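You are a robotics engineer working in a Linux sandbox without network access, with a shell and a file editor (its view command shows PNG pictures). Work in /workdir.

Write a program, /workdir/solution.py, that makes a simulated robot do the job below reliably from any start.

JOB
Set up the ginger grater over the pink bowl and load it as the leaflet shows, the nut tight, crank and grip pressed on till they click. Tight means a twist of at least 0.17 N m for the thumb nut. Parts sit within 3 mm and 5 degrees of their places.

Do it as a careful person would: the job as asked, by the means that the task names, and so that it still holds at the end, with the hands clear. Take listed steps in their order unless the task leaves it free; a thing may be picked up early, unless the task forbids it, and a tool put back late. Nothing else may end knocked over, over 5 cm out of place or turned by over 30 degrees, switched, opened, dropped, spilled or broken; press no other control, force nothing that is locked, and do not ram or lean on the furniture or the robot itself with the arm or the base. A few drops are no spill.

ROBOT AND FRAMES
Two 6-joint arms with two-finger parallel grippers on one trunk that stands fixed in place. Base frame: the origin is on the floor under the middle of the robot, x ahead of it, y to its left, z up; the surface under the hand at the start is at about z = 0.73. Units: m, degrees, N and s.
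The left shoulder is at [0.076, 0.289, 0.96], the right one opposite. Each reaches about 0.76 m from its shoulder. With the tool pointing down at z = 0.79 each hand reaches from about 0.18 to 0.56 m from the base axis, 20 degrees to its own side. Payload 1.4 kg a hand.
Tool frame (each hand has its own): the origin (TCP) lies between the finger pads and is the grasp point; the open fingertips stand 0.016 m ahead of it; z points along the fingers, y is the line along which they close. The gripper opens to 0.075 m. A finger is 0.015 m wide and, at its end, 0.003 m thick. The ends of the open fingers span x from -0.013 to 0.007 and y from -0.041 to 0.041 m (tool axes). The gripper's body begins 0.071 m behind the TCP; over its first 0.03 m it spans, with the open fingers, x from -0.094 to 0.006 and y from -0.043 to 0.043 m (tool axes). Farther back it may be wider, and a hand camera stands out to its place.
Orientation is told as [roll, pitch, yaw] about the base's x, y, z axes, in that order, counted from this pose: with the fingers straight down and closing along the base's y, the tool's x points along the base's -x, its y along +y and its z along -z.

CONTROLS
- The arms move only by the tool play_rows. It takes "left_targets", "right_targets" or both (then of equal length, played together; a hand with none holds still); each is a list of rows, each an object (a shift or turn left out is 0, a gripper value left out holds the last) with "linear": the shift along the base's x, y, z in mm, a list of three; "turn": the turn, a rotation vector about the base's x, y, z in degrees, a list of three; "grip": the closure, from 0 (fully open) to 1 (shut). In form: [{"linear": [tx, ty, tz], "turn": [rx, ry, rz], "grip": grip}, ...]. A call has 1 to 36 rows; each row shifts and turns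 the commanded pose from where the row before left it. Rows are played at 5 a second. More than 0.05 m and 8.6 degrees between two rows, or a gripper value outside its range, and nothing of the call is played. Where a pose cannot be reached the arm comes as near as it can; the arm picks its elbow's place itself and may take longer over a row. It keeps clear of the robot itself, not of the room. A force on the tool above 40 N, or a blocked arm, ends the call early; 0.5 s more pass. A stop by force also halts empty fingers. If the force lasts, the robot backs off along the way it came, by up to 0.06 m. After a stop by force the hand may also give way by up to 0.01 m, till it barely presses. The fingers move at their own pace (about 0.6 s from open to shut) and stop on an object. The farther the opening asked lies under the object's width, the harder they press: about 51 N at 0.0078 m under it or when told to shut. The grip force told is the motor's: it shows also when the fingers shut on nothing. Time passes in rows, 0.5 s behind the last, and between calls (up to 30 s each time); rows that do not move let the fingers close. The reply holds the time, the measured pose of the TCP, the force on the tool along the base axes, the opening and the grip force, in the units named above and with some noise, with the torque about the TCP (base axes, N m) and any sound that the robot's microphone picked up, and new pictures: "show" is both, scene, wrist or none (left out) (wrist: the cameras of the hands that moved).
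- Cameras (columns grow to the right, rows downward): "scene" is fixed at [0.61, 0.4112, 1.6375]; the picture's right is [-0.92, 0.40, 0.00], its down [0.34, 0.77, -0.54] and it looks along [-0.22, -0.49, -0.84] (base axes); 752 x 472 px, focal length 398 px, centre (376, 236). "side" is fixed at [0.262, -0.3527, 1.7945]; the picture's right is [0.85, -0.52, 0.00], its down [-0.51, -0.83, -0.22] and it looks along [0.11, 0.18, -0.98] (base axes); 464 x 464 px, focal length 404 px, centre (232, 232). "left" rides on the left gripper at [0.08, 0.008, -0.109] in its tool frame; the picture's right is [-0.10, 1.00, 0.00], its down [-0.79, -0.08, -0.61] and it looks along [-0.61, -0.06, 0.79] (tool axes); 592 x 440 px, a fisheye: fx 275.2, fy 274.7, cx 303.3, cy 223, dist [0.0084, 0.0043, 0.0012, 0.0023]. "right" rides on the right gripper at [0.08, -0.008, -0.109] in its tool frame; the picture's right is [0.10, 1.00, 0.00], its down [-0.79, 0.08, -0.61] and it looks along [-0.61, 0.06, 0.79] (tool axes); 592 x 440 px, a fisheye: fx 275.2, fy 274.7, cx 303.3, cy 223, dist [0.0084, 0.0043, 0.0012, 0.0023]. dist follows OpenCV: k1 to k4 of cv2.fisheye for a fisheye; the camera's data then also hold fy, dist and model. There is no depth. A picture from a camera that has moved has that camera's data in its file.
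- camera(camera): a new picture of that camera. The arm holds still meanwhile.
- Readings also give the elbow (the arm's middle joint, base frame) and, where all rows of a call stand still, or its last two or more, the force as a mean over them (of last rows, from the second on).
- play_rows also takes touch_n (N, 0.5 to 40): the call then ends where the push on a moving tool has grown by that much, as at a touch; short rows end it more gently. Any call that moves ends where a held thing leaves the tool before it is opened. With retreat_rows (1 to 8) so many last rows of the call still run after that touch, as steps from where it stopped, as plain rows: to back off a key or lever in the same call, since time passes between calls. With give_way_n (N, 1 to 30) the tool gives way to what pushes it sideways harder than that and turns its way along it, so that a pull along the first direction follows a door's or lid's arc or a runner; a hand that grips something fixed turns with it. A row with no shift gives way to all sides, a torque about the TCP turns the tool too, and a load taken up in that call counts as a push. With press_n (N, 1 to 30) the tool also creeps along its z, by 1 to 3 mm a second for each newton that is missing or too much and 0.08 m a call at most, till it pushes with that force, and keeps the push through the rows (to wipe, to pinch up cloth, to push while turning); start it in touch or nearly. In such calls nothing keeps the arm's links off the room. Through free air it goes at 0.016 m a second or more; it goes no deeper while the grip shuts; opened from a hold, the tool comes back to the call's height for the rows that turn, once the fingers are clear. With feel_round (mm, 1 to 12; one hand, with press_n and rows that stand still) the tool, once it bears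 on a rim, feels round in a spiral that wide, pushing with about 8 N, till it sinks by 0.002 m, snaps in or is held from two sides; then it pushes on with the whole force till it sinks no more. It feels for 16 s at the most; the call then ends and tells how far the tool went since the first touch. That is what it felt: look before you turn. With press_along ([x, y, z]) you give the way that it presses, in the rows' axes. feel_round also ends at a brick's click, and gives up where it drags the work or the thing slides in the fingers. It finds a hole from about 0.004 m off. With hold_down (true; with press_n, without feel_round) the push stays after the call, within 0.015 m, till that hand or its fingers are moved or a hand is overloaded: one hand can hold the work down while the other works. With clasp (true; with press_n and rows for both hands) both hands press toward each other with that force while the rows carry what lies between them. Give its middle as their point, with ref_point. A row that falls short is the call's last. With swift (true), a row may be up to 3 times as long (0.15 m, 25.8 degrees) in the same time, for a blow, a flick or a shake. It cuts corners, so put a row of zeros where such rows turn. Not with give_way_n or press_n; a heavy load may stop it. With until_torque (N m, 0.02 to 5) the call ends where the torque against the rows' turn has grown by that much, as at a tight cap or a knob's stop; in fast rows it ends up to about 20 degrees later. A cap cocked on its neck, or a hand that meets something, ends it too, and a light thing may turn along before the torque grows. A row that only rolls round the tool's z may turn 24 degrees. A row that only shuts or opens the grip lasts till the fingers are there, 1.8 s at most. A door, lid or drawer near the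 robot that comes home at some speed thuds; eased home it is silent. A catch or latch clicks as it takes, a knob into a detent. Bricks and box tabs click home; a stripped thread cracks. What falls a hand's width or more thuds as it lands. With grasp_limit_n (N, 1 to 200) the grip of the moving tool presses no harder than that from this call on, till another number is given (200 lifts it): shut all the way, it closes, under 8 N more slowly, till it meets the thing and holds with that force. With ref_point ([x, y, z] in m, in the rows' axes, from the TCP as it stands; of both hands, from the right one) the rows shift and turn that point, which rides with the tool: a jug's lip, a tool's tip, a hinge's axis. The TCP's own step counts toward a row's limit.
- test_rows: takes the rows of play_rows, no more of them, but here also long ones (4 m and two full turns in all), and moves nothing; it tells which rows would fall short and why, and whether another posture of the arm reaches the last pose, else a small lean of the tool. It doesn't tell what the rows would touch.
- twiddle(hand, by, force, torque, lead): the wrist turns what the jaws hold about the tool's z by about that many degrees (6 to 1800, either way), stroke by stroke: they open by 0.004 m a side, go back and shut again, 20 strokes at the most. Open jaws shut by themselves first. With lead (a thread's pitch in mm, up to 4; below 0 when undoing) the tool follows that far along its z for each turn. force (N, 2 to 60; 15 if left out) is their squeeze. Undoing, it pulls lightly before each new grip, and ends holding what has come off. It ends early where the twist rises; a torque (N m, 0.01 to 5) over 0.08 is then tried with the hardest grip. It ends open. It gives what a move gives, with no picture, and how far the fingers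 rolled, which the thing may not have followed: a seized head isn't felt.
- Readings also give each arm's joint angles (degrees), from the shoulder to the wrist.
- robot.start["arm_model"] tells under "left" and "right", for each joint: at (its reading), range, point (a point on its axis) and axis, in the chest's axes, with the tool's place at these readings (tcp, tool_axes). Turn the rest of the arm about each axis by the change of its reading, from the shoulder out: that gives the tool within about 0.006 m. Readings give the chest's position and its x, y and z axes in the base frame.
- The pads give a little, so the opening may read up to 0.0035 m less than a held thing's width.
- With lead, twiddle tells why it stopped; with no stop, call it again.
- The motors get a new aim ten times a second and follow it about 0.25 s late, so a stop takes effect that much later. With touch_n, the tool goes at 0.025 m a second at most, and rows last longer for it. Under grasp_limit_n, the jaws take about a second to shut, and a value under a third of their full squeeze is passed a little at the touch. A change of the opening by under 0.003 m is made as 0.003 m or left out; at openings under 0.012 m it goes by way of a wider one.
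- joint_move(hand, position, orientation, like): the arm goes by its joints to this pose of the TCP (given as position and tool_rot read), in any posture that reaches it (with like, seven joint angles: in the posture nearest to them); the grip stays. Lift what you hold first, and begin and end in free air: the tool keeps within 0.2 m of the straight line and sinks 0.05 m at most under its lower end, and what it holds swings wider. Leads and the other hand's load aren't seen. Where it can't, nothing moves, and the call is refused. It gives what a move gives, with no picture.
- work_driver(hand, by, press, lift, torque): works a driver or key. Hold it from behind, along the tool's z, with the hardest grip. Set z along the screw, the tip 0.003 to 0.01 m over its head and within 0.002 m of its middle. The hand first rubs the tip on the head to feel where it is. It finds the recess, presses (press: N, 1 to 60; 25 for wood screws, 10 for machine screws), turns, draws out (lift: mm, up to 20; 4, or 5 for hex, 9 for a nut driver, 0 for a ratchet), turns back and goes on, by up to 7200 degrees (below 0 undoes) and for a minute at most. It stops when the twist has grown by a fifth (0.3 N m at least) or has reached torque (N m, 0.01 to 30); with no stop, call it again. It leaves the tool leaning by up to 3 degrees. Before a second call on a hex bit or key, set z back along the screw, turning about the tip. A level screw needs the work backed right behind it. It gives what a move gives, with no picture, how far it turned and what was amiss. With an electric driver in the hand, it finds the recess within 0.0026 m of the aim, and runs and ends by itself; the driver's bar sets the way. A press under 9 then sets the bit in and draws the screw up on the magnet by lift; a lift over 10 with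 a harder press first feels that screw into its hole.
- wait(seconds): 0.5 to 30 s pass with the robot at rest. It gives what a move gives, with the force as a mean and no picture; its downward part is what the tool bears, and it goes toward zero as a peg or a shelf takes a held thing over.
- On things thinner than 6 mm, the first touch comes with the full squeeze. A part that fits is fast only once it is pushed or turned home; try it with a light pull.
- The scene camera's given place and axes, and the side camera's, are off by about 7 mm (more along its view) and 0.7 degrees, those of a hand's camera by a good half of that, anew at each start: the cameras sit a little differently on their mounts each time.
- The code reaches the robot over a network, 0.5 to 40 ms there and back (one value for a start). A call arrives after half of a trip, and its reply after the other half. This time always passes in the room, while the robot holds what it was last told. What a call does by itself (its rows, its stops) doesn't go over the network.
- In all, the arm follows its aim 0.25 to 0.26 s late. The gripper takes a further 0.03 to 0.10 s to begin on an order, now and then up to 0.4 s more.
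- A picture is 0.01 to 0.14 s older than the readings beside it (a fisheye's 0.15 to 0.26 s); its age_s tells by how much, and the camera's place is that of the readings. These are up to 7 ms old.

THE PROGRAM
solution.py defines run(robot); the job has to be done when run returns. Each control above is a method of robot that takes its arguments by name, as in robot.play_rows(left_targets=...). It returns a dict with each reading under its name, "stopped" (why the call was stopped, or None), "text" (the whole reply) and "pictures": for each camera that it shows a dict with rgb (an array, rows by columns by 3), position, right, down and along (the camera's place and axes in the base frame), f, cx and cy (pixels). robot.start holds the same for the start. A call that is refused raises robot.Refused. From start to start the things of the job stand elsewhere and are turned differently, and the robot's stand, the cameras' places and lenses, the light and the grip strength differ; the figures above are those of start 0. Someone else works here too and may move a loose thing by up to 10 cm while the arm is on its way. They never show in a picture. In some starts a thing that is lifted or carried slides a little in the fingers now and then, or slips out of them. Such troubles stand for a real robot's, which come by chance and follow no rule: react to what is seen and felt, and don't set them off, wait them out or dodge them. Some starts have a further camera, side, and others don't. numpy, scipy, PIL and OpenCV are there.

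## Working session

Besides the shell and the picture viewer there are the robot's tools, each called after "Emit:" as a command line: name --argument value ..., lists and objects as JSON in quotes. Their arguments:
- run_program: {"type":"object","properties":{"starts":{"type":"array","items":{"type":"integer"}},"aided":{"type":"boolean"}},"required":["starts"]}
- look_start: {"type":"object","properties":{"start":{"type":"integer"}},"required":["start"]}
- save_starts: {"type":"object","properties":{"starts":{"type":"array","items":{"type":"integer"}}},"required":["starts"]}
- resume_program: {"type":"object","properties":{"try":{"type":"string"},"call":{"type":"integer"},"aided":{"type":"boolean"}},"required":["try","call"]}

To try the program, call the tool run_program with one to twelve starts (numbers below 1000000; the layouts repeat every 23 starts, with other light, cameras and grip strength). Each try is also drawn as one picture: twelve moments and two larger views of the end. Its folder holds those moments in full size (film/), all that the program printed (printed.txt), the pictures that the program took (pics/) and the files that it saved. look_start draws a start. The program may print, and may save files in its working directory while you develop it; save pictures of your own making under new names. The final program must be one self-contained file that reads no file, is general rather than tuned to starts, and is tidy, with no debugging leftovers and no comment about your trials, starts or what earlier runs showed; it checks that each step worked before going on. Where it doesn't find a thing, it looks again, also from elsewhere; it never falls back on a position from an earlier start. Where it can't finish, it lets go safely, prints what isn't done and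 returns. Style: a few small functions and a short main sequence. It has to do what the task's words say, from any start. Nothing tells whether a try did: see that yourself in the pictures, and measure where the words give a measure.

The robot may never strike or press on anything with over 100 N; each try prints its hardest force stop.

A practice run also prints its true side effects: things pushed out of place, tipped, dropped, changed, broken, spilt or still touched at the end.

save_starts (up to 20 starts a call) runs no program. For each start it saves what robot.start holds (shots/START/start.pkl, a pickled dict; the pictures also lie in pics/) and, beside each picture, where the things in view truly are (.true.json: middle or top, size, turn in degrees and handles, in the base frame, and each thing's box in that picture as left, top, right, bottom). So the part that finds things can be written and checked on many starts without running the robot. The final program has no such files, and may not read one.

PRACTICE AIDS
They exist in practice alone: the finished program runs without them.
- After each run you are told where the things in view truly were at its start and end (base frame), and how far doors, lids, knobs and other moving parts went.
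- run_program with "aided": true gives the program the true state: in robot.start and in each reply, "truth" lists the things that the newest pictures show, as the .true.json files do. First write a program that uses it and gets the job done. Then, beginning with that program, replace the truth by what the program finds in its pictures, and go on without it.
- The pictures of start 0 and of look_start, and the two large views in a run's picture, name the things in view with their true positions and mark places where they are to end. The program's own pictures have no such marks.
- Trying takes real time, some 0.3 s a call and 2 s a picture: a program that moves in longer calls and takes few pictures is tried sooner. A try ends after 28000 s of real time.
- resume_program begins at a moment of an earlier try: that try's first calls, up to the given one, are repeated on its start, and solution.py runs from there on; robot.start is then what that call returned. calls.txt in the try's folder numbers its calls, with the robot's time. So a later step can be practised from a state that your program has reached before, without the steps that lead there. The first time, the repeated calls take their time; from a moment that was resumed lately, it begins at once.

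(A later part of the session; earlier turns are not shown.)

View /workdir/runs/070_start148/film.png

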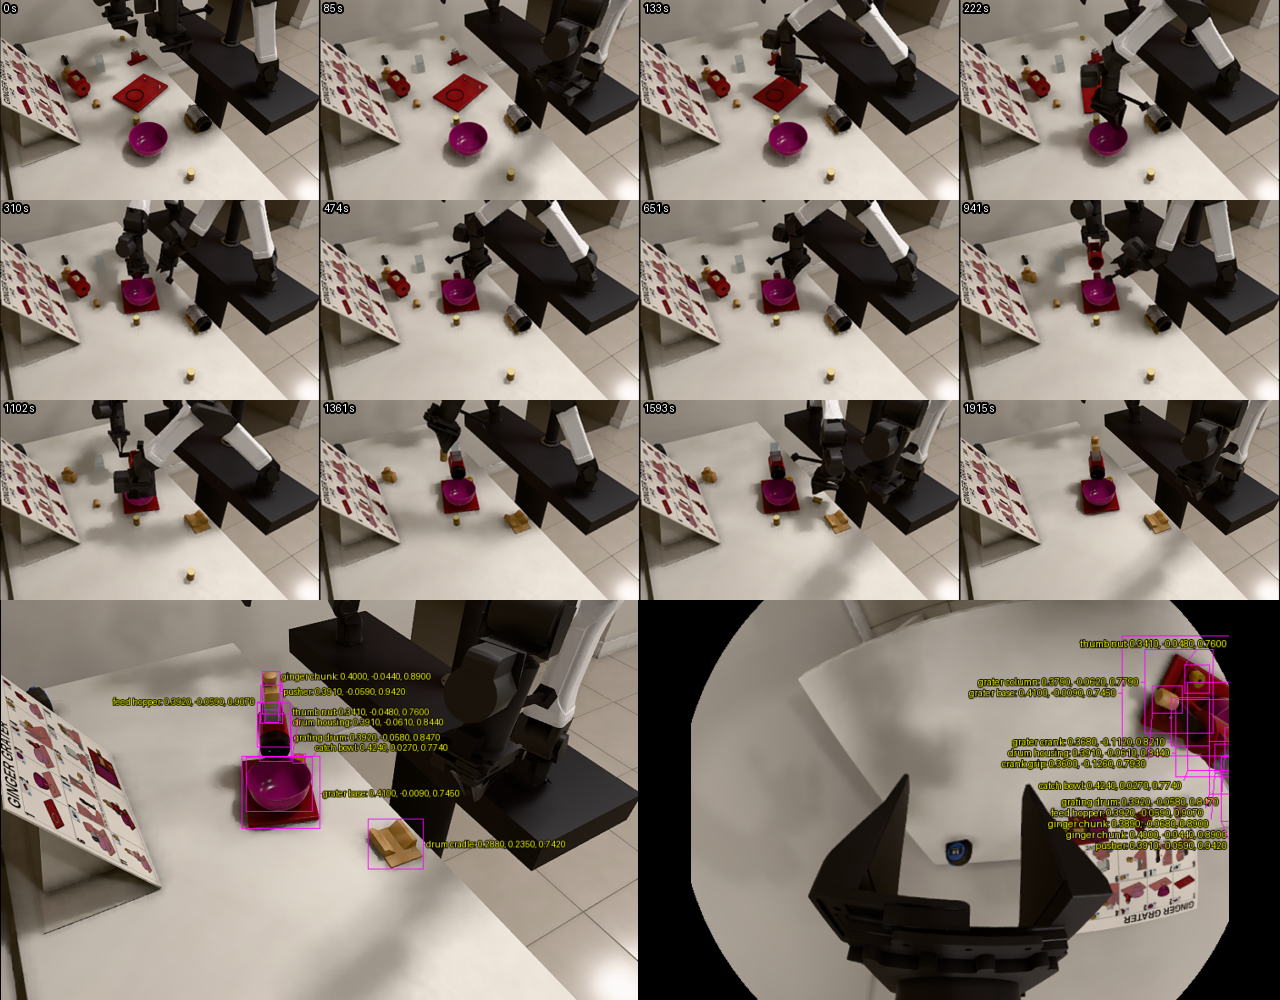

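```bash
cd /workdir; ls; ls src dev; wc -l src/*; cat src/75_handle*
```

```text
B
L
S
T
dev
old
pics
runs
shots
solution.py
src
start0
v
dev:
F
G
build.py
d_base.py
d_crank.py
d_fing.py
d_fing2.py
d_fing3.py
d_hous.py
d_more.py
d_more2.py
dims.py
e_arm.py
e_arm2.py
fake.py
gather.py
hooks.py
kin_test.py
layouts.py
lib0.py
load.py
m.py
m1.py
m2.py
m3.py
m4.py
md.py
mt.py
raw.py
show.py
sub.py
t1.py
t_15.py
t_8.py
t_aa.py
t_aa2.py
t_arc.py
t_arc2.py
t_b3.py
t_body.py
t_body2.py
t_cl.py
t_col.py
t_dark.py
t_dbg.py
t_dbg2.py
t_dbg3.py
t_drag.py
t_drift.py
t_drop.py
t_drop2.py
t_drops.py
t_fall.py
t_fall2.py
t_find.py
t_fit.py
t_gin.py
t_gin2.py
t_gin3.py
t_gin4.py
t_gin5.py
t_gin6.py
t_gp.py
t_grip.py
t_lay.py
t_lost.py
t_lost2.py
t_mv.py
t_plan.py
t_push.py
t_rel.py
t_rk.py
t_scan.py
t_short.py
t_sight.py
t_site.py
t_trunk.py
t_twin.py
t_w.py
t_why.py
t_why2.py
t_why3.py
t_x.py
vw.py

src:
10_geometry.py
15_kinematics.py
20_shapes.py
30_parts.py
40_vision.py
50_world.py
60_arm.py
65_plan.py
67_grasps.py
70_find.py
75_handle.py
76_base.py
77_nut.py
78_crank.py
79_ginger.py
80_job.py
    92 src/10_geometry.py
    43 src/15_kinematics.py
   126 src/20_shapes.py
   132 src/30_parts.py
   154 src/40_vision.py
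   168 src/50_world.py
   187 src/60_arm.py
   169 src/65_plan.py
   144 src/67_grasps.py
   226 src/70_find.py
   284 src/75_handle.py
   136 src/76_base.py
    82 src/77_nut.py
   112 src/78_crank.py
   100 src/79_ginger.py
    50 src/80_job.py
  2205 total
# ---------------------------------------------------------------- picking up and putting down

class Seat:
    """Where a thing belongs on its host, and for how long a stretch it slides in; the first grasp may leave it short by so much,
    and the jaws have so much to spare for letting go."""

    def __init__(self, thing, host, place, depth, push=9, clear=20, mouth=8, short=0, spare=12, handicap=0, arm=None):
        self.thing, self.host, self.place, self.depth, self.push, self.short = thing, host, place, depth, push, short
        self.clear, self.mouth, self.spare, self.handicap, self.arm, self.fold = depth + clear, depth + mouth, spare, handicap, arm, EYE

    @property
    def pose(self):
        return self.host.pose @ self.place @ self.fold

    @property
    def miss(self):
        return to_step(inv(self.pose) @ self.thing.pose)

    @property
    def up(self):
        return (EYE if self.host is self.thing.world else self.pose)[:3, 2]

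    def over(self, height, aside=EYE):
        """The pose of the tool that holds the thing so high over the seat."""
        return shift(*height * self.up) @ self.pose @ aside @ inv(self.thing.place)

    def costs(self, arm):
        pose = self.pose @ shift(z=self.short)
        costs = grasp_costs(arm, self.thing, [pose], pose[:3, 2] * (self.clear - self.short), self.spare - 2)[0].min(0)
        return costs + (self.handicap if self.arm in (None, arm) else np.inf)


def look(arm, *things):
    """Takes a picture, and tells how well it shows the last of the things."""
    view, world = photograph(arm), arm.world
    grater = [t for t in world.things if t is world.base or t.fitted]
    together = list(dict.fromkeys(t for t in (*things, *grater) if t in grater))
    if things[0] in grater and len(together) > 1:
        observe(view, *together)
    return [observe(view, thing).score for thing in things][-1]


def make_sure(arm, thing):
    """Checks from close by that a loose thing is still there, and lies the way round that it was taken to."""
    view, eye, twin = photograph(arm), arm.camera.pose, thing.kind.twin
    found = observe(view, thing)
    if found.score < SEEN:
        thing.known, thing.lead = 0.01, 0.0
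        arm.shun()
        raise Setback(f"the {thing.name} is not where it was")
    if twin is not None:
        turned = best_fit(view, [(thing.shape, EYE)], found.pose @ twin, spread(2, 2), blockers_for(eye, [thing], [arm]))
        if turned.merit > found.merit + 0.07:
            lay_down(thing, thing.pose @ twin, 4)
            thing.lead = 1.0
            raise Setback(f"the {thing.name} lies the other way round")


def take_hold(arm, thing, grasp, width):
    set_jaws(arm, opening(width))
    travel(arm, arm.joints_for(thing.pose @ grasp @ shift(z=-50)))
    for back in (22, 0, 0):
        if back and not thing.fitted:
            make_sure(arm, thing)
        else:
            look(arm, thing)
        glide(arm, thing.pose @ grasp @ shift(z=-back))
    settle(arm, thing.pose @ grasp)
    arm.busy = True
    set_jaws(arm, 0, thing.kind.squeeze)
    if not -min(4.5, 0.75 * width) < arm.width - width < 3:
        arm.shun()
        raise Setback(f"the fingers did not close on the {thing.name}")


def pick(arm, thing, grasp, width):
    take_hold(arm, thing, grasp, width)
    thing.hang_on(arm)
    thing.loosen(spread(1.5, 3))
    arm.pinch = arm.width
    glide(arm, shift(*LIFT) @ arm.pose)
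    look(arm, thing)


def let_go(arm, parent=None):
    drive({arm: arm.read}, 0.4)
    if arm.held:
        arm.held.hang_on(parent)
    arm.busy = False
    set_jaws(arm, arm.width + 14)
    glide(arm, arm.pose @ shift(z=-45))


def carry_to(arm, seat):
    """Carries the held thing to just over its seat, turned the way that suits the arm best."""
    thing = seat.thing
    joints = arm.joints_for(np.array([seat.over(height, thing.kind.folds) for height in (seat.short, seat.clear)]))
    room, gap = slack(joints).min(0), elbow_room(arm, thing, joints[0], arm.width + seat.spare)
    best = np.argmax(np.minimum(room, 20) + gap - norm(joints[0] - arm.read) / 20 + 10 * np.minimum(np.minimum(room, gap), 3))
    seat.fold = seat.fold @ thing.kind.folds[best]
    travel(arm, joints[1, best])


def set_down(arm, pose):
    thing = arm.held
    seat = Seat(thing, arm.world, pose, 0, clear=LIFT[2])
    carry_to(arm, seat)
    look(arm, thing)
    with contextlib.suppress(Blocked):
        glide(arm, seat.over(16))
        for height in (12, 8, 5):
            nudge(arm, seat.over(height))
        slide(arm, -seat.up, 16, 2)
    let_go(arm, arm.world)
    lay_down(thing, at_rest(thing, shift(*(thing.pose - pose)[:3, 3]) @ pose), 8)
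    thing.rests = thing.kind.falls if thing.fallen else thing.kind.rests


def rake_path(arm, thing):
    """A mark, and joint angles that lay the fingertips over a thing's far edge, by choice near an end, and draw them back."""
    world, (x, y, _) = arm.world, thing.middle - SHOULDER[arm.side]
    outward = shift(*thing.middle) @ turn("z", np.degrees(math.atan2(y, x)))
    points = np.mgrid[-40:60, -22:23:22, -20:50].reshape(3, -1).T
    points = points[thing.shape.gap(at(inv(thing.pose) @ outward, points)) < 0]
    edges = [max(points[points[:, 1] == side], key=sum) for side in np.unique(points[:, 1])]
    tools = np.array([shift(*edge) @ turn("y", pitch) @ turn("z", roll) @ shift(z=-16)
                      for edge in edges for pitch in range(115, 175, 3) for roll in (-90, 90)])
    joints = arm.joints_for(outward @ shift((6, 6, -35, -75), 0, (24, 0, 0, 0))[:, None] @ tools)
    gaps = elbow_room(arm, thing, joints.reshape(-1, 6), 0).reshape(4, -1).min(0)
    fixtures = obstacles(world, thing, *(t for t in world.loose if t not in (world.base, world.drum)))
    free = (slack(joints).min(0) > 2) & (gap_to(fixtures, *arm_balls(arm, joints.reshape(-1, 6), 0)).reshape(4, -1).min(0) > 8)
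    marks = np.where(free, np.minimum(gaps, 25) + abs(tools[:, 1, 3]) / 3, -np.inf)
    return marks.max(), joints[:, marks.argmax()]


def rake(thing):
    """Draws a thing that no grasp reaches nearer, or first makes room for that."""
    world = thing.world
    mark, path, arm = max(((*rake_path(arm, thing), arm) for arm in world.arms if not arm.busy), key=lambda plan: plan[0])
    if np.isinf(mark):
        raise Setback(f"the {thing.name} is out of reach")
    over, touch, _, end = arm.links(path)[-1]
    for other in world.loose:
        if other not in (thing, world.base, world.drum) and gap_to([(other.shape, other.pose)], *arm_balls(arm, path, 0)).min() < 10:
            return clear_away(other, on_table(*other.middle[:2]), on_table(*end[:2, 3]))
    over, pull = inv(thing.pose) @ over, (end - touch)[:3, 3]
    rest(arm.other)
    set_jaws(arm, 0)
    travel(arm, path[0])
    look(arm, thing)
    settle(arm, thing.pose @ over)
    slide(arm, -EYE[2, :3], 35, 2)
    goals = arm.joints_for(shift(*np.outer(pull, np.linspace(0, 1, 20))) @ arm.pose)
    play({arm: goals + arm.strain(goals, 2 * unit(pull) - (0, 0, 3))})
    glide(arm, shift(*LIFT) @ arm.pose)
    lay_down(thing, shift(*pull / 2) @ thing.pose)


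def fetch(thing, goal, pick_up=True):
    """Hands a thing on by way of the table till one grasp takes it to its goal. Tells the arm for that grasp."""
    for _ in range(8):
        locate(thing)
        if neighbour := hindrance(thing):
            clear_away(neighbour, on_table(*thing.middle[:2]), on_table(*neighbour.middle[:2]))
            continue
        if np.isinf(lifting_cost(thing)) and (thing.fallen or thing.middle[2] < TABLE + 16):
            rake(thing)
            continue
        arm, grasp, width, stop = next_hop(thing, goal)
        if stop is not None or pick_up:
            rest(arm.other)
            pick(arm, thing, grasp, width)
        if stop is None:
            return arm
        set_down(arm, stop)
    raise Setback(f"the {thing.name} does not get to where it is needed")


def put_aside(arm, spots):
    """Sets the held thing down on the handiest of the spots."""
    thing = arm.held
    joints = arm.joints_for((shift(z=[[0], [LIFT[2]]]) @ spots)[:, :, None] @ thing.kind.folds @ inv(thing.place))
    room = slack(joints).min(0)
    spot, fold = np.nonzero(room > 2)
    gap = elbow_room(arm, thing, joints[0, spot, fold], arm.width + 14)
    if not (gap > 2).any():
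        raise Setback(f"there is no room to put the {thing.name} down")
    costs = 10 / room[spot, fold] + 12 / np.maximum(gap - 2, 0.01) + norm(spots[spot, :3, 3] - thing.middle) / 300
    set_down(arm, spots[spot[costs.argmin()]])


def clear_away(thing, *kept):
    spots = free_spots(thing, *kept)
    put_aside(fetch(thing, lambda arm: grasp_costs(arm, thing, spots[:60], LIFT).min((0, 1), initial=np.inf)), spots)


# ---------------------------------------------------------------- fitting things

def watch(seat, arms):
    return max(look(arm, seat.host, seat.thing) for arm in arms)


def frame_mouth(arm, seat):
    """Brings the other hand's camera to bear on where the thing goes in."""
    mouth = at(seat.pose, (0, 0, seat.mouth))
    across = [seat.up, unit(mouth - arm.camera.pose[:3, 3])]
    if not arm.other.busy:
        with contextlib.suppress(Blocked):
            point_camera(arm.other, mouth, [seat.thing, seat.host], across, booked=[arm.joints_for(seat.over(seat.short))])
    watch(seat, [arm.other])


def enter(arm, seat, until):
    """Finds the way into the seat by light touches that spiral out from where the pictures show it."""
    watch(seat, [arm])
    frame_mouth(arm, seat)
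    if all(look(each, seat.host) < (GLIMPSED if seat.host.fitted else SEEN) for each in (arm.other, arm)):
        seat.host.known = 0.01
        raise Setback(f"the {seat.host.name} is not where it was")
    glide(arm, seat.over(seat.depth + 9))
    for touch in range(16):
        if touch % 6 == 5:
            frame_mouth(arm, seat)
        aside = turn("z", 137.5 * touch) @ shift(0.55 * touch ** 0.5) @ turn("z", 1.2 * math.sin(touch) - 137.5 * touch)
        for height in (6, 4.5, 3, 1.5, 0):
            nudge(arm, seat.over(seat.depth + height, aside))
            if height == 6:
                hover = arm.aim
            if height == 6 and touch % 3 == 2 or height in (6, 3) and touch == 0:
                watch(seat, arm.world.arms)
        trim = arm.aim - arm.read
        slide(arm, -seat.up, seat.miss[2] - until, 2)
        if seat.miss[2] < until + 2:
            return drive({arm: arm.read + trim}, 0.25)
        drive({arm: hover + (hover - arm.read) / 2}, 0.25)
        seat.thing.loosen(spread(0.3, 0.7))
    raise Setback(f"the {seat.thing.name} does not go in")


def wobble(arm, seat):
    """Frees a thing that jams on its way in, and keeps the push on it meanwhile."""
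    sides = turn("z", np.arange(13) * 60)
    goals = arm.joints_for(seat.over(seat.miss[2], sides @ turn("x", [2] * 12 + [0]) @ inv(sides)))
    play({arm: arm.aim + goals - goals[-1]})


def insert(arm, seat):
    carry_to(arm, seat)
    enter(arm, seat, max(seat.depth - 7, 0))
    for push in (seat.push, 2):
        slide(arm, -seat.up, seat.miss[2] + 4, push)
        if seat.miss[2] < max(2.5, seat.depth / 8):
            break
        wobble(arm, seat)
    if seat.miss[2] > max(3, seat.depth / 5):
        arm.shun()
        slide(arm, seat.up, seat.clear - seat.miss[2], 15)
        raise Setback(f"the {seat.thing.name} sticks")
    let_go(arm, seat.host)
    confirm(seat)


def fit_part(seat):
    insert(fetch(seat.thing, seat.costs), seat)


def confirm(seat):
    """Takes the thing as fitted, if a camera sees it so."""
    thing, arms = seat.thing, seat.thing.world.arms
    play = spread(0.6, 0.6, 4, 2, 2, 3) if seat.short else spread(0.4, 0.5)
    thing.put(seat.host, seat.place @ shift(z=np.clip(seat.miss[2], 0, seat.short)), play)
    seat.host.loosen(spread(0.5, 0.8) * seat.host.fitted)
    score = watch(seat, arms)
    for arm in arms * 2:
        if score < SEEN and not arm.busy:
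            with contextlib.suppress(Blocked):
                rest(arm.other)
                point_camera(arm, thing.middle, [thing], [unit(thing.middle - arm.camera.pose[:3, 3])])
                score = max(score, watch(seat, [arm]))
    if score < GLIMPSED:
        lose(thing)
        raise Setback(f"the {thing.name} is not seen in its place")
```

```bash
cd /workdir; cat src/80_job*; cat src/76_base*; cat dev/build.py
```

```text
# ---------------------------------------------------------------- the job

def steps(w):
    """The steps in the leaflet's order, each a name, a function and its argument."""
    return [("finding the parts", survey, w),
            ("setting the base in reach", site_base, w),
            ("bowl", fit_on_base, Seat(w.bowl, w.base, shift(-39, 0, 15.7), 3, push=2)),
            ("column", fit_on_base, Seat(w.column, w.base, shift(60, -11, 15.2), 15.8)),
            ("thumb nut", fit_nut, w),
            ("housing", fit_part, Seat(w.housing, w.column, shift(-5.5, 11, 52), 18)),
            ("drum", fit_drum, w),
            ("crank", fit_crank, w),
            ("grip", fit_grip, w),
            ("letting the crank hang", hang_crank, w),
            ("hopper", fit_hopper, w),
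            ("first ginger", load_ginger, w.ginger),
            ("second ginger", load_ginger, w.second_ginger),
            ("pusher", fit_part, Seat(w.pusher, w.hopper, shift(z=29), 27, push=2))]


def free_hands(arms):
    """Puts down what the hands carry, and lets go of what they hold."""
    for arm in arms * 3:
        with contextlib.suppress(Setback):
            if arm.held:
                put_aside(arm, free_spots(arm.held))
            elif arm.busy:
                let_go(arm)


def attempt(world, name, step, argument):
    """Tries a step a few times, and tells whether it worked. The drum stays held while the crank stands out sideways."""
    for _ in range(8):
        try:
            step(argument)
            return True
        except (Setback, world.robot.Refused) as trouble:
            print(f"{name}: {trouble}")
            free_hands([world.right] if name in ("crank", "grip") and world.crank.fitted else world.arms)
    return False


def run(robot):
    world = World(robot)
    left = [name for name, *_ in itertools.dropwhile(lambda step: attempt(world, *step), steps(world))]
    free_hands(world.arms)
    for arm in world.arms:
        with contextlib.suppress(Setback):
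            rest(arm)
    print("Not done: " + ", ".join(left) if left else "The grater is set up and loaded.")
# ---------------------------------------------------------------- dragging the base to where both arms can work on it

DRAG_WAYS, DRAG_STEPS = np.exp(1j * np.radians(np.arange(0, 360, 20))), np.arange(15.0, 166, 15)
FRICTION_RADIUS = 90


def flat(points):
    """Points on the table as complex numbers."""
    return points[..., 0] + 1j * points[..., 1]


def off_site(spot, heading):
    """Under 1 where every step of the job is in reach."""
    yaw = wrap(np.degrees(np.angle(heading)) + 108 - 0.06 * spot.imag)
    return (((spot.real - 395) / 70) ** 4 + ((spot.imag - 15) / 130) ** 4 + (yaw / 18) ** 4) ** 0.25


def drags_from(spot, heading):
    """The spots and headings that the base goes through, by start, post, direction of pull and step."""
    lever = (heading[:, None] * flat(POSTS))[:, :, None, None] / DRAG_WAYS[:, None]
    angle = 2 * np.arctan(np.tan(np.angle(lever) / 2) * np.exp(-abs(lever) * DRAG_STEPS / FRICTION_RADIUS ** 2))
    return np.broadcast_arrays(spot[:, None, None, None] + np.outer(DRAG_WAYS, DRAG_STEPS),
                               heading[:, None, None, None] * np.exp(1j * (angle - np.angle(lever))))


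def base_gaps(things, spot, heading, front=100):
    """The gap between the base, which may be taken to reach farther at its crank end, and each thing."""
    gaps = []
    for thing in things:
        points = np.unique((flat(at(thing.pose, thing.kind.skin)) / 8).round()) * 8
        local = (points[abs(points - points.mean()) >= np.median(abs(points - points.mean()))] - spot[..., None]) / heading[..., None]
        gaps.append(np.maximum(np.maximum(local.real - front, -local.real - 100), abs(local.imag) - 70).min(-1))
    return np.stack(gaps, -1)


def plan_drags(world, barred):
    """Few and short drags, each a post and a path, that bring the base on site; and the things that are in the way just now.
    No post is to be held at the barred spots."""
    things = [world.cradle, world.drum] + [t for t in world.loose if t not in (world.base, world.drum)]
    spot, heading = flat(world.base.pose[None, :3, 3]), flat(world.base.pose[None, :3, 0])
    margins, tolls = np.minimum(base_gaps(things, spot, heading) - 3, 22), np.array([9, 9] + [1.3] * (len(things) - 2))
    effort, hit, plans, best = np.zeros(1), np.zeros((1, len(things)), bool), [[]], (np.inf,)
    for depth in range(10):
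        cramped, off = hit | (base_gaps(things, spot, heading, 165) < np.where(tolls < 9, 22, margins)), off_site(spot, heading)
        totals = effort + cramped @ tolls + off + 20 * np.maximum(off - (0.7 if depth else 1), 0) + 30 * (off > 1)
        if totals.min() < best[0]:
            best = totals.min(), plans[totals.argmin()], cramped[totals.argmin()]
        if best[0] < effort.min() + 1.5:
            break
        spots, headings = drags_from(spot, heading)
        corners = spots[..., None] + headings[..., None] * (95 + 65j, 95 - 65j, -95 + 65j, -95 - 65j)
        posts = spots + headings * flat(POSTS)[:, None, None]
        risks = (np.maximum(-on_top(world, np.stack([corners.real, corners.imag], -1)) - 10, 0)
                 + np.maximum(np.hypot(posts.real - 60, abs(posts.imag) - 300) - 580, 0) ** 2 / 100
                 + np.maximum(270 - posts.real, 0) / 10 + 200 * (abs(posts[..., None] - barred) < 25).sum(-1))
        efforts = effort[:, None, None, None] + 1 + (DRAG_STEPS / 200) ** 2 + risks.cumsum(-1) / 10
        hits = hit[:, None, None, None] | np.logical_or.accumulate(base_gaps(things, spots, headings) < margins, -2)
        order = np.argsort((efforts + hits @ tolls + 0.6 * off_site(spots, headings)).ravel())[:20000]
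        cells = (spots.ravel()[order] / 25).round() + 100 * (np.angle(headings.ravel()[order]) * 4).round()
        kept = np.unravel_index(order[np.sort(np.unique(cells, return_index=True)[1])[:200]], spots.shape)
        plans = [plans[i] + [(post, spots[i, post, way, :step + 1], headings[i, post, way, :step + 1])] for i, post, way, step in zip(*kept)]
        spot, heading, effort, hit = spots[kept], headings[kept], efforts[kept], hits[kept]
    _, drags, cramped = best
    in_the_way = (base_gaps(things, *drags[0][1:]) < margins).any(0) if drags else cramped
    return drags, list(itertools.compress(things[2:], in_the_way[2:]))


def haul(arm, moves, way):
    """Takes the tool along a level path, leaning on the arm's springs as hard as the base's friction calls for."""
    start, force = arm.pose, 9 * way
    for move in [*moves, moves[-1] + 8 * unit(moves[-1])]:
        goal = arm.joints_for(shift(*move) @ start)
        for _ in range(14):
            drive({arm: goal + arm.strain(goal, force)}, 0.2)
            lag = (move + (start - arm.pose)[:3, 3]) * (1, 1, 0)
            if norm(force) > 32:
                raise Setback("the base does not slide")
            force = force + 0.1 * lag
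            if norm(lag) < 11:
                break


def drag(world, post, spots, headings):
    """Drags the base by a post, or else tells the spots at which no hand can hold that post."""
    base, kind = world.base, POST_HOLDS[post]
    moves = at(on_table(spots.real, spots.imag, np.angle(headings, deg=True)), [POSTS[post]])[:, 0] - at(base.pose, POSTS[post])
    moves[:, 2], way = 0, unit([spots[-1].real - base.pose[0, 3], spots[-1].imag - base.pose[1, 3], 0])
    ends = np.array([base.pose, shift(*moves[-1]) @ base.pose])
    costs = np.array([grasp_costs(arm, base, ends, (0, 0, 0), 24, 20 * way, kind)[:, 0] for arm in world.arms])
    totals = costs.max(1) - 6 * abs((base.pose @ kind.grasps)[:, :3, 1] @ way)
    if np.isinf(totals.min()):
        return [flat(at(ends[costs.min((0, 2)).argmax()], POSTS[post]))]
    arm = world.arms[totals.min(1).argmin()]
    rest(arm.other)
    take_hold(arm, base, shift(z=-2.5) @ kind.grasps[totals.min(0).argmin()], kind.widths[0])
    try:
        haul(arm, moves, way)
        lay_down(base, on_table(spots[-1].real, spots[-1].imag, np.angle(headings[-1], deg=True)), 15)
    finally:
        let_go(arm)
    return []


def shadowed(world):
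    """The parts that will be hard to pick up once the grater stands on its base."""
    parts = [t for t in world.loose if t is not world.base]
    costs = {t: lifting_cost(t, *parts) for t in parts if t.kind in (CRANK, GRIP, HOPPER, GINGER, PUSHER)}
    world.base.shape = TOWER
    things = [t for t in costs if lifting_cost(t, *parts) >= costs[t] + 2]
    world.base.shape = BASE.shape
    return things


def site_base(world):
    barred = []
    for _ in range(20):
        locate(world.base)
        drags, in_the_way = plan_drags(world, barred)
        path = [world.base.pose, *(on_table(s.real, s.imag, np.angle(h, deg=True)) for _, *way in drags for s, h in zip(*way))]
        world.kept = np.array([*path, path[-1] @ shift(90), path[-1] @ shift(-40)])
        if in_the_way := in_the_way or not drags and shadowed(world):
            clear_away(in_the_way[0])
        elif drags:
            barred += drag(world, *drags[0])
        else:
            return
    raise Setback("the base does not get to where both arms reach it")


def fit_on_base(seat):
    """Fits a part on the base, which is first brought back if it was not seen in its place."""
    if seat.host.known < 1:
        site_base(seat.host.world)
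    fit_part(seat)


"""build.py [dev main] [run snap]"""
import glob,sys,pickle,base64,zlib
src=''.join(open(f).read() for f in sorted(glob.glob('/workdir/src/[0-9]*.py')))
if len(sys.argv)>1:
    res=None
    if len(sys.argv)>2:
        d=glob.glob(f'/workdir/runs/{sys.argv[2]}')[0]; n,b=pickle.load(open(d+'/rec.pkl','rb'))[1][sys.argv[3]]
        res=(n,base64.b64encode(zlib.compress(b)).decode(),int(sys.argv[3])); print('resume',d,'call',n)
    src+=f'\n_RESUME={res!r}\n'+open('/workdir/dev/hooks.py').read()+open(f'/workdir/dev/{sys.argv[1]}.py').read()
open('/workdir/solution.py','w').write(src.rstrip()+'\n'); compile(src,'s','exec')
```

```bash
cd /workdir; cat src/77_nut* src/78_crank* src/79_ginger*
```

```text
# ---------------------------------------------------------------- the thumb nut

UPRIGHT = NUT.grasps[:, 2, 2] < -0.999


def free_arc(arm, seat, grasp):
    """The longest clockwise run of turns, from the nut's seat, that the hand can make round it."""
    angles = np.arange(0, -720, -5)
    joints = arm.joints_for(seat.pose @ turn("z", angles) @ grasp)
    hand, bowl = hand_balls(arm.links(joints)[-1], 31), arm.world.bowl
    margins = {2: obstacles(arm.world, seat.thing), 8: [(bowl.shape, bowl.pose)], 17: [(TRUNK, EYE)]}
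    free = np.all([slack(joints) > 5] + [gap_to(placed, *hand) > margin for margin, placed in margins.items()], 0)
    runs = [[angle for angle, _ in run] for good, run in itertools.groupby(zip(angles, free), lambda pair: pair[1]) if good]
    return max(runs, key=len, default=[0])


def twist(arm, axis, angle, push, stride=8):
    """Turns the tool clockwise round the z of a pose, and pushes down that z meanwhile. Tells the twist in N m that is left on it."""
    angles = np.linspace(0, -angle, 2 + int(abs(angle) / stride))
    goals = arm.joints_for(axis @ turn("z", angles) @ inv(axis) @ arm.pose)
    with contextlib.suppress(Blocked):
        play({arm: goals + arm.strain(goals, -push * axis[:3, 2])})
    return (arm.aim - arm.read)[5] * STIFFNESS[5] / 1000


def start_nut(arm, seat):
    """Sets the held nut on the stud and turns it till a light pull no longer lifts it."""
    for _ in range(4):
        arc = free_arc(arm, seat, inv(seat.thing.place))
        seat.fold = seat.fold @ turn("z", arc[0])
        travel(arm, arm.joints_for(seat.over(seat.depth + 16)))
        enter(arm, seat, seat.depth - 4)
        rest(arm.other)
        twist(arm, seat.pose, arc[0] - arc[-1], 4)
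        drive({arm: arm.read})
        if slide(arm, seat.up, 7, 2) < 4:
            return seat.thing.hang_on(seat.host)
        glide(arm, shift(z=10) @ arm.pose)
    raise Setback("the nut does not catch its thread")


def regrip_nut(arm, seat, angle, squeeze):
    drive({arm: arm.read})
    set_jaws(arm, 32)
    tool = seat.pose @ shift(z=1.5) @ turn("z", angle) @ NUT.grasps[UPRIGHT][0]
    twist(arm, seat.pose, wrap(yaw_of(arm.pose) - yaw_of(tool) + 90) - 90, 0)
    settle(arm, tool, 1.2, 3)
    set_jaws(arm, 0, squeeze)
    if arm.width < 20:
        raise Setback("the fingers missed the nut")


def tighten(arm, seat):
    """Runs the nut down with a grip that slips before the thread suffers, and then measures the twist.
    The wrist's own friction adds up to 0.2 N m to what is measured."""
    arc, twists = free_arc(arm, seat, NUT.grasps[UPRIGHT][0]), [0, 0]
    if not arm.busy:
        take_hold(arm, seat.thing, inv(seat.thing.pose) @ seat.pose @ shift(z=1.5) @ turn("z", arc[0]) @ NUT.grasps[UPRIGHT][0], 24.2)
    for stroke in range(2800 // max(arc[0] - arc[-1] - 8, 25)):
        regrip_nut(arm, seat, arc[0], 35)
        if stroke % 8 == 7:
            look(arm, seat.host)
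        if twist(arm, seat.pose, arc[0] - arc[-1] - 5 * (stroke % 3), 0) > 0.17:
            regrip_nut(arm, seat, arc[0], 200)
            twists.append(0)
            for _ in itertools.takewhile(lambda _: twists[-1] < 0.48, arc[1:]):
                twists[-1] = max(twists[-1], twist(arm, seat.pose, 5, 0))
            if twists[-1] >= 0.48 or min(twists[-3:]) > 0.37:
                return
    raise Setback("the nut does not get tight")


def fit_nut(world):
    seat = Seat(world.nut, world.base, shift(60, -52.1, 22.4), 9.3, handicap=np.where(UPRIGHT, 0, np.inf))
    arm = seat.arm = max(world.arms, key=lambda arm: len(free_arc(arm, seat, NUT.grasps[UPRIGHT][0])))
    if not world.nut.fitted:
        start_nut(fetch(world.nut, seat.costs), seat)
    tighten(arm, seat)
    let_go(arm)
    confirm(seat)


# ---------------------------------------------------------------- the drum, the crank and its grip

DRUM_PLACE = shift(-2.8, 0, 52.3) @ turn("y", -90)
CRANK_PLACE = shift(z=-44.6) @ turn("x", 180) @ turn("z", -90)
GRIP_PLACE = shift(56, 0, 14)
HUB_HIDDEN = np.where(CRANK.grasps[:, 0, 0] > 0, 20, 0)
CRANK_GRAZED = 100 * np.maximum(GRIP.grasps[:, 2, 2] + 0.42, 0) ** 2


def fit_drum(world):
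    """Slides the drum in, rolled as far as the arm's reach calls for."""
    seats = [Seat(world.drum, world.housing, DRUM_PLACE @ turn("z", -roll), 70, push=6, clear=38, mouth=-25, short=10, arm=world.left)
             for roll in (0, 9, 18, 27)]
    lifting = np.minimum(grasp_costs(world.left, world.drum, [world.drum.pose], LIFT)[0], 20)
    fit_part(min(seats, key=lambda seat: (lifting + seat.costs(world.left)).min() + seats.index(seat) / 3))


def back_drum(world, angle=0):
    """Takes hold of the drum with the left hand, and keeps it pushed into the housing."""
    arm, drum, way = world.left, world.drum, -world.drum.pose[:3, 2]
    take_hold(arm, drum, *best_grasp(arm, drum, DRUM, (8 if angle else 28) * way, angle))
    drive({arm: arm.read})
    slide(arm, way, 20, 6)
    drive({arm: arm.read + arm.strain(arm.read, 3 * way)})
    drum.put(world.housing, DRUM_PLACE @ turn("z", yaw_of(inv(DRUM_PLACE) @ drum.place)), spread(0.6, 0.6, 1.5, 1, 1, 3))
    world.housing.loosen(spread(0.7, 1))


def press_crank(arm, crank):
    """Presses the hub on with the fingertips, while the other hand pushes back, till it clicks."""
    world, way = arm.world, -crank.pose[:3, 2]
    touch, _ = best_grasp(arm, crank, HUB_PRESS, 25 * way)
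    set_jaws(arm, 0)
    travel(arm, arm.joints_for(crank.pose @ shift(z=35) @ touch))
    for height in (15, 0, -3):
        look(arm, world.housing, crank)
        glide(arm, crank.pose @ shift(z=height) @ touch)
    settle(arm, crank.pose @ shift(z=-3) @ touch)
    slide(arm, way, 15, 2)
    starts = {each: each.read for each in world.arms}
    for force in itertools.takewhile(lambda _: not world.clicked, range(5, 36, 3)):
        pushes = {arm: force * way, arm.other: -(force + 4) * way}
        drive({each: start + each.strain(start, pushes[each]) for each, start in starts.items()}, 0.1)
    drive({arm: starts[arm], arm.other: starts[arm.other] + arm.other.strain(starts[arm.other], -3 * way)}, 0.15)
    glide(arm, shift(*-40 * way) @ arm.pose)


def confirm_click(seat):
    if not seat.thing.world.clicked:
        confirm(seat)
        raise Setback(f"the {seat.thing.name} does not click")
    seat.thing.put(seat.host, seat.place @ turn("z", yaw_of(inv(seat.place) @ seat.thing.place)), spread(0.4, 0.4, 1, 1, 1, 3))


def fit_crank(world):
    seat = Seat(world.crank, world.drum, CRANK_PLACE, 13.9, push=3, short=14, handicap=HUB_HIDDEN, arm=world.right)
    if not world.crank.fitted:
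        later = Seat(world.grip, world.drum, CRANK_PLACE @ GRIP_PLACE, 16, short=8, handicap=CRANK_GRAZED, arm=world.right)
        fetch(world.grip, later.costs, pick_up=False)
        carry_to(fetch(world.crank, seat.costs), seat)
        world.clicked = False
    if not world.left.busy:
        back_drum(world)
    if not world.crank.fitted:
        insert(world.right, seat)
    if not world.clicked:
        press_crank(world.right, world.crank)
    confirm_click(seat)


def fit_grip(world):
    """Slides the grip on its pin, and squeezes it home with the jaws across it and the crank."""
    arm, grip = world.right, world.grip
    seat = Seat(grip, world.crank, GRIP_PLACE, 16, push=3, short=8, handicap=CRANK_GRAZED, arm=arm)
    if not grip.fitted:
        world.clicked = False
        crank_angle(world)
        fit_part(seat)
    if not world.clicked:
        take_hold(arm, grip, *best_grasp(arm, grip, GRIP_CLAMP))
        let_go(arm)
    confirm_click(seat)


def crank_angle(world):
    """Finds how the drum is turned. Tells how far it has to go on clockwise till the crank hangs down."""
    arm, drum, crank = world.right, world.drum, world.crank
    point_camera(arm, crank.pose[:3, 3], [crank], crank.pose[:3, :2].T, 170)
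    view = photograph(arm)
    observe(view, world.housing, world.column, world.base)
    group = [(t.shape, inv(crank.pose) @ t.pose) for t in (crank, world.grip) if t.fitted]
    guesses = {angle: inv(view.camera.pose) @ drum.pose @ turn("z", angle) @ crank.place for angle in range(-180, 180, 6)}
    merits = {angle: fit(view, group, guess, spread(2, 2, 2, 1, 1, 2), guess).merit for angle, guess in guesses.items()}
    drum.put(world.housing, drum.place @ turn("z", max(merits, key=merits.get)), spread(0.5, 0.5, 1.5, 0.5, 0.5, 5))
    if observe(view, crank).score < SEEN:
        raise Setback("the crank is not seen on its shaft")
    return yaw_of(inv(crank.pose) @ turn("y", 90))


def hang_crank(world):
    """Turns the drum till the crank hangs straight down, and leaves it pushed home."""
    for stroke in range(9):
        if world.left.busy:
            let_go(world.left)
        angle = np.clip(crank_angle(world), -25, 25)
        if abs(angle) < 3 * min(stroke, 2):
            return
        back_drum(world, angle)
        twist(world.left, world.drum.pose, angle, 4, 4)
    raise Setback("the crank does not hang straight down")


# ---------------------------------------------------------------- the hopper and the ginger

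STANDING, TOPPLED = shift(z=-6), shift(-18, 0, 5.2) @ turn("y", 90)
HOPPER_PLACE = shift(-1.5, 0, 83.6)


def fit_hopper(world):
    fit_part(Seat(world.hopper, world.housing, HOPPER_PLACE, 13.4, push=7))


def spot_ginger(ginger):
    """Looks down into the hopper for where along it a chunk has come to stand, or to lie."""
    world, hopper = ginger.world, ginger.world.hopper
    others = [t for t in world.things if t.parent is hopper and t is not ginger]
    places = [shift(x) @ STANDING for x in range(-16, 17, 4) if all(abs(x - other.place[0, 3]) > 18 for other in others)]
    places += [shift(x) @ TOPPLED for x in range(-12, 13, 4) if not others]
    for other in others:
        other.loosen(spread(2, 2, 0.5, 2, 2, 0))
    for arm in world.arms * 2 if places else ():
        rest(arm.other)
        point_camera(arm, hopper.middle, (), [*hopper.pose[:3, :2].T] * 2)
        view, blockers = photograph(arm), blockers_for(arm.camera.pose, [ginger], [arm])
        observe(view, hopper, world.housing)
        fits = [fit(view, [(ginger.shape, EYE)], guess, spread(2, 2, 1, 3, 2, 1), guess, 0, blockers)
                for guess in inv(arm.camera.pose) @ hopper.pose @ places]
        best = np.argmax([found.merit * found.support for found in fits])
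        ginger.put(hopper, places[best], spread(2, 2, 0.5, 3, 2, 0))
        if observe(view, ginger, start=fits[best].pose).score > SEEN and all(observe(view, t).score > GLIMPSED for t in others):
            return
        arm.shun()
    raise Setback(f"the {ginger.name} is not seen standing in the hopper")


def lower(arm, seat):
    """Takes the held chunk down as far as the fingers go freely into the hopper, since a longer fall may topple it."""
    for height in np.interp(range(14), (0, 10), (50, seat.short - 5)):
        nudge(arm, seat.over(height))
        if seat.miss[2] > height + 2 and arm.push[2] < -2.5:
            height = seat.miss[2] + 2
            drive({arm: arm.read}, 0.25)
            break
    settle(arm, seat.over(height), 1, 3)


def drop_in(arm, hopper):
    """Lets the chunk fall, and narrows the jaws again before they come out, since open ones may catch in the hopper and lift it."""
    arm.held.hang_on(hopper)
    arm.busy, width = False, arm.width
    for _ in range(6):
        drive({arm: arm.read}, 0.4)
        set_jaws(arm, width + 4.5)
        set_jaws(arm, 14, GINGER.squeeze)
        if arm.width < 17:
            break
        settle(arm, shift(z=4) @ arm.pose)
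    glide(arm, arm.pose @ shift(z=-45))


def drop_ginger(ginger):
    """Lets a chunk down into the free end of the hopper."""
    world, first = ginger.world, ginger.world.ginger.place[0, 3]
    along = 12.3 if ginger is world.ginger else -math.copysign(np.clip(25.3 - abs(first), 12, 16.5), first)
    seats = [Seat(ginger, world.hopper, shift(along) @ STANDING, 62, short=short, spare=-5) for short in (19, 23, 27, 32, 38)]
    seat = next((seat for seat in seats if min(seat.costs(arm).min() for arm in world.arms) < 12), seats[-1])
    arm = fetch(ginger, seat.costs)
    carry_to(arm, seat)
    enter(arm, seat, 55)
    lower(arm, seat)
    drop_in(arm, world.hopper)


def take_off(thing, kind):
    """Puts a thing from the grater back on the table."""
    costs = np.array([grasp_costs(arm, thing, [thing.pose], LIFT, 16, kind=kind)[0, 0] for arm in thing.world.arms])
    if np.isinf(costs.min()):
        raise Setback(f"no grasp suits the {thing.name}")
    arm, grasp = thing.world.arms[costs.min(1).argmin()], costs.min(0).argmin()
    rest(arm.other)
    pick(arm, thing, kind.grasps[grasp], kind.widths[grasp])
    put_aside(arm, free_spots(thing))


def load_ginger(ginger):
    """Stands a chunk in the hopper. If it has toppled there, the hopper comes off so that it can be taken out again."""
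    world = ginger.world
    if ginger.parent is world.housing:
        if world.hopper.fitted:
            take_off(world.hopper, HOPPER)
        take_off(ginger, GINGER_ENDS)
    if not world.hopper.fitted:
        fit_hopper(world)
    if not ginger.fitted:
        drop_ginger(ginger)
    spot_ginger(ginger)
    ginger.fallen = ginger.place[2, 2] < 0.5
    if ginger.fallen:
        ginger.put(world.housing, HOPPER_PLACE @ TOPPLED, spread(1, 3, 0, 0, 0, 0))
        raise Setback(f"the {ginger.name} has toppled in the hopper")
```

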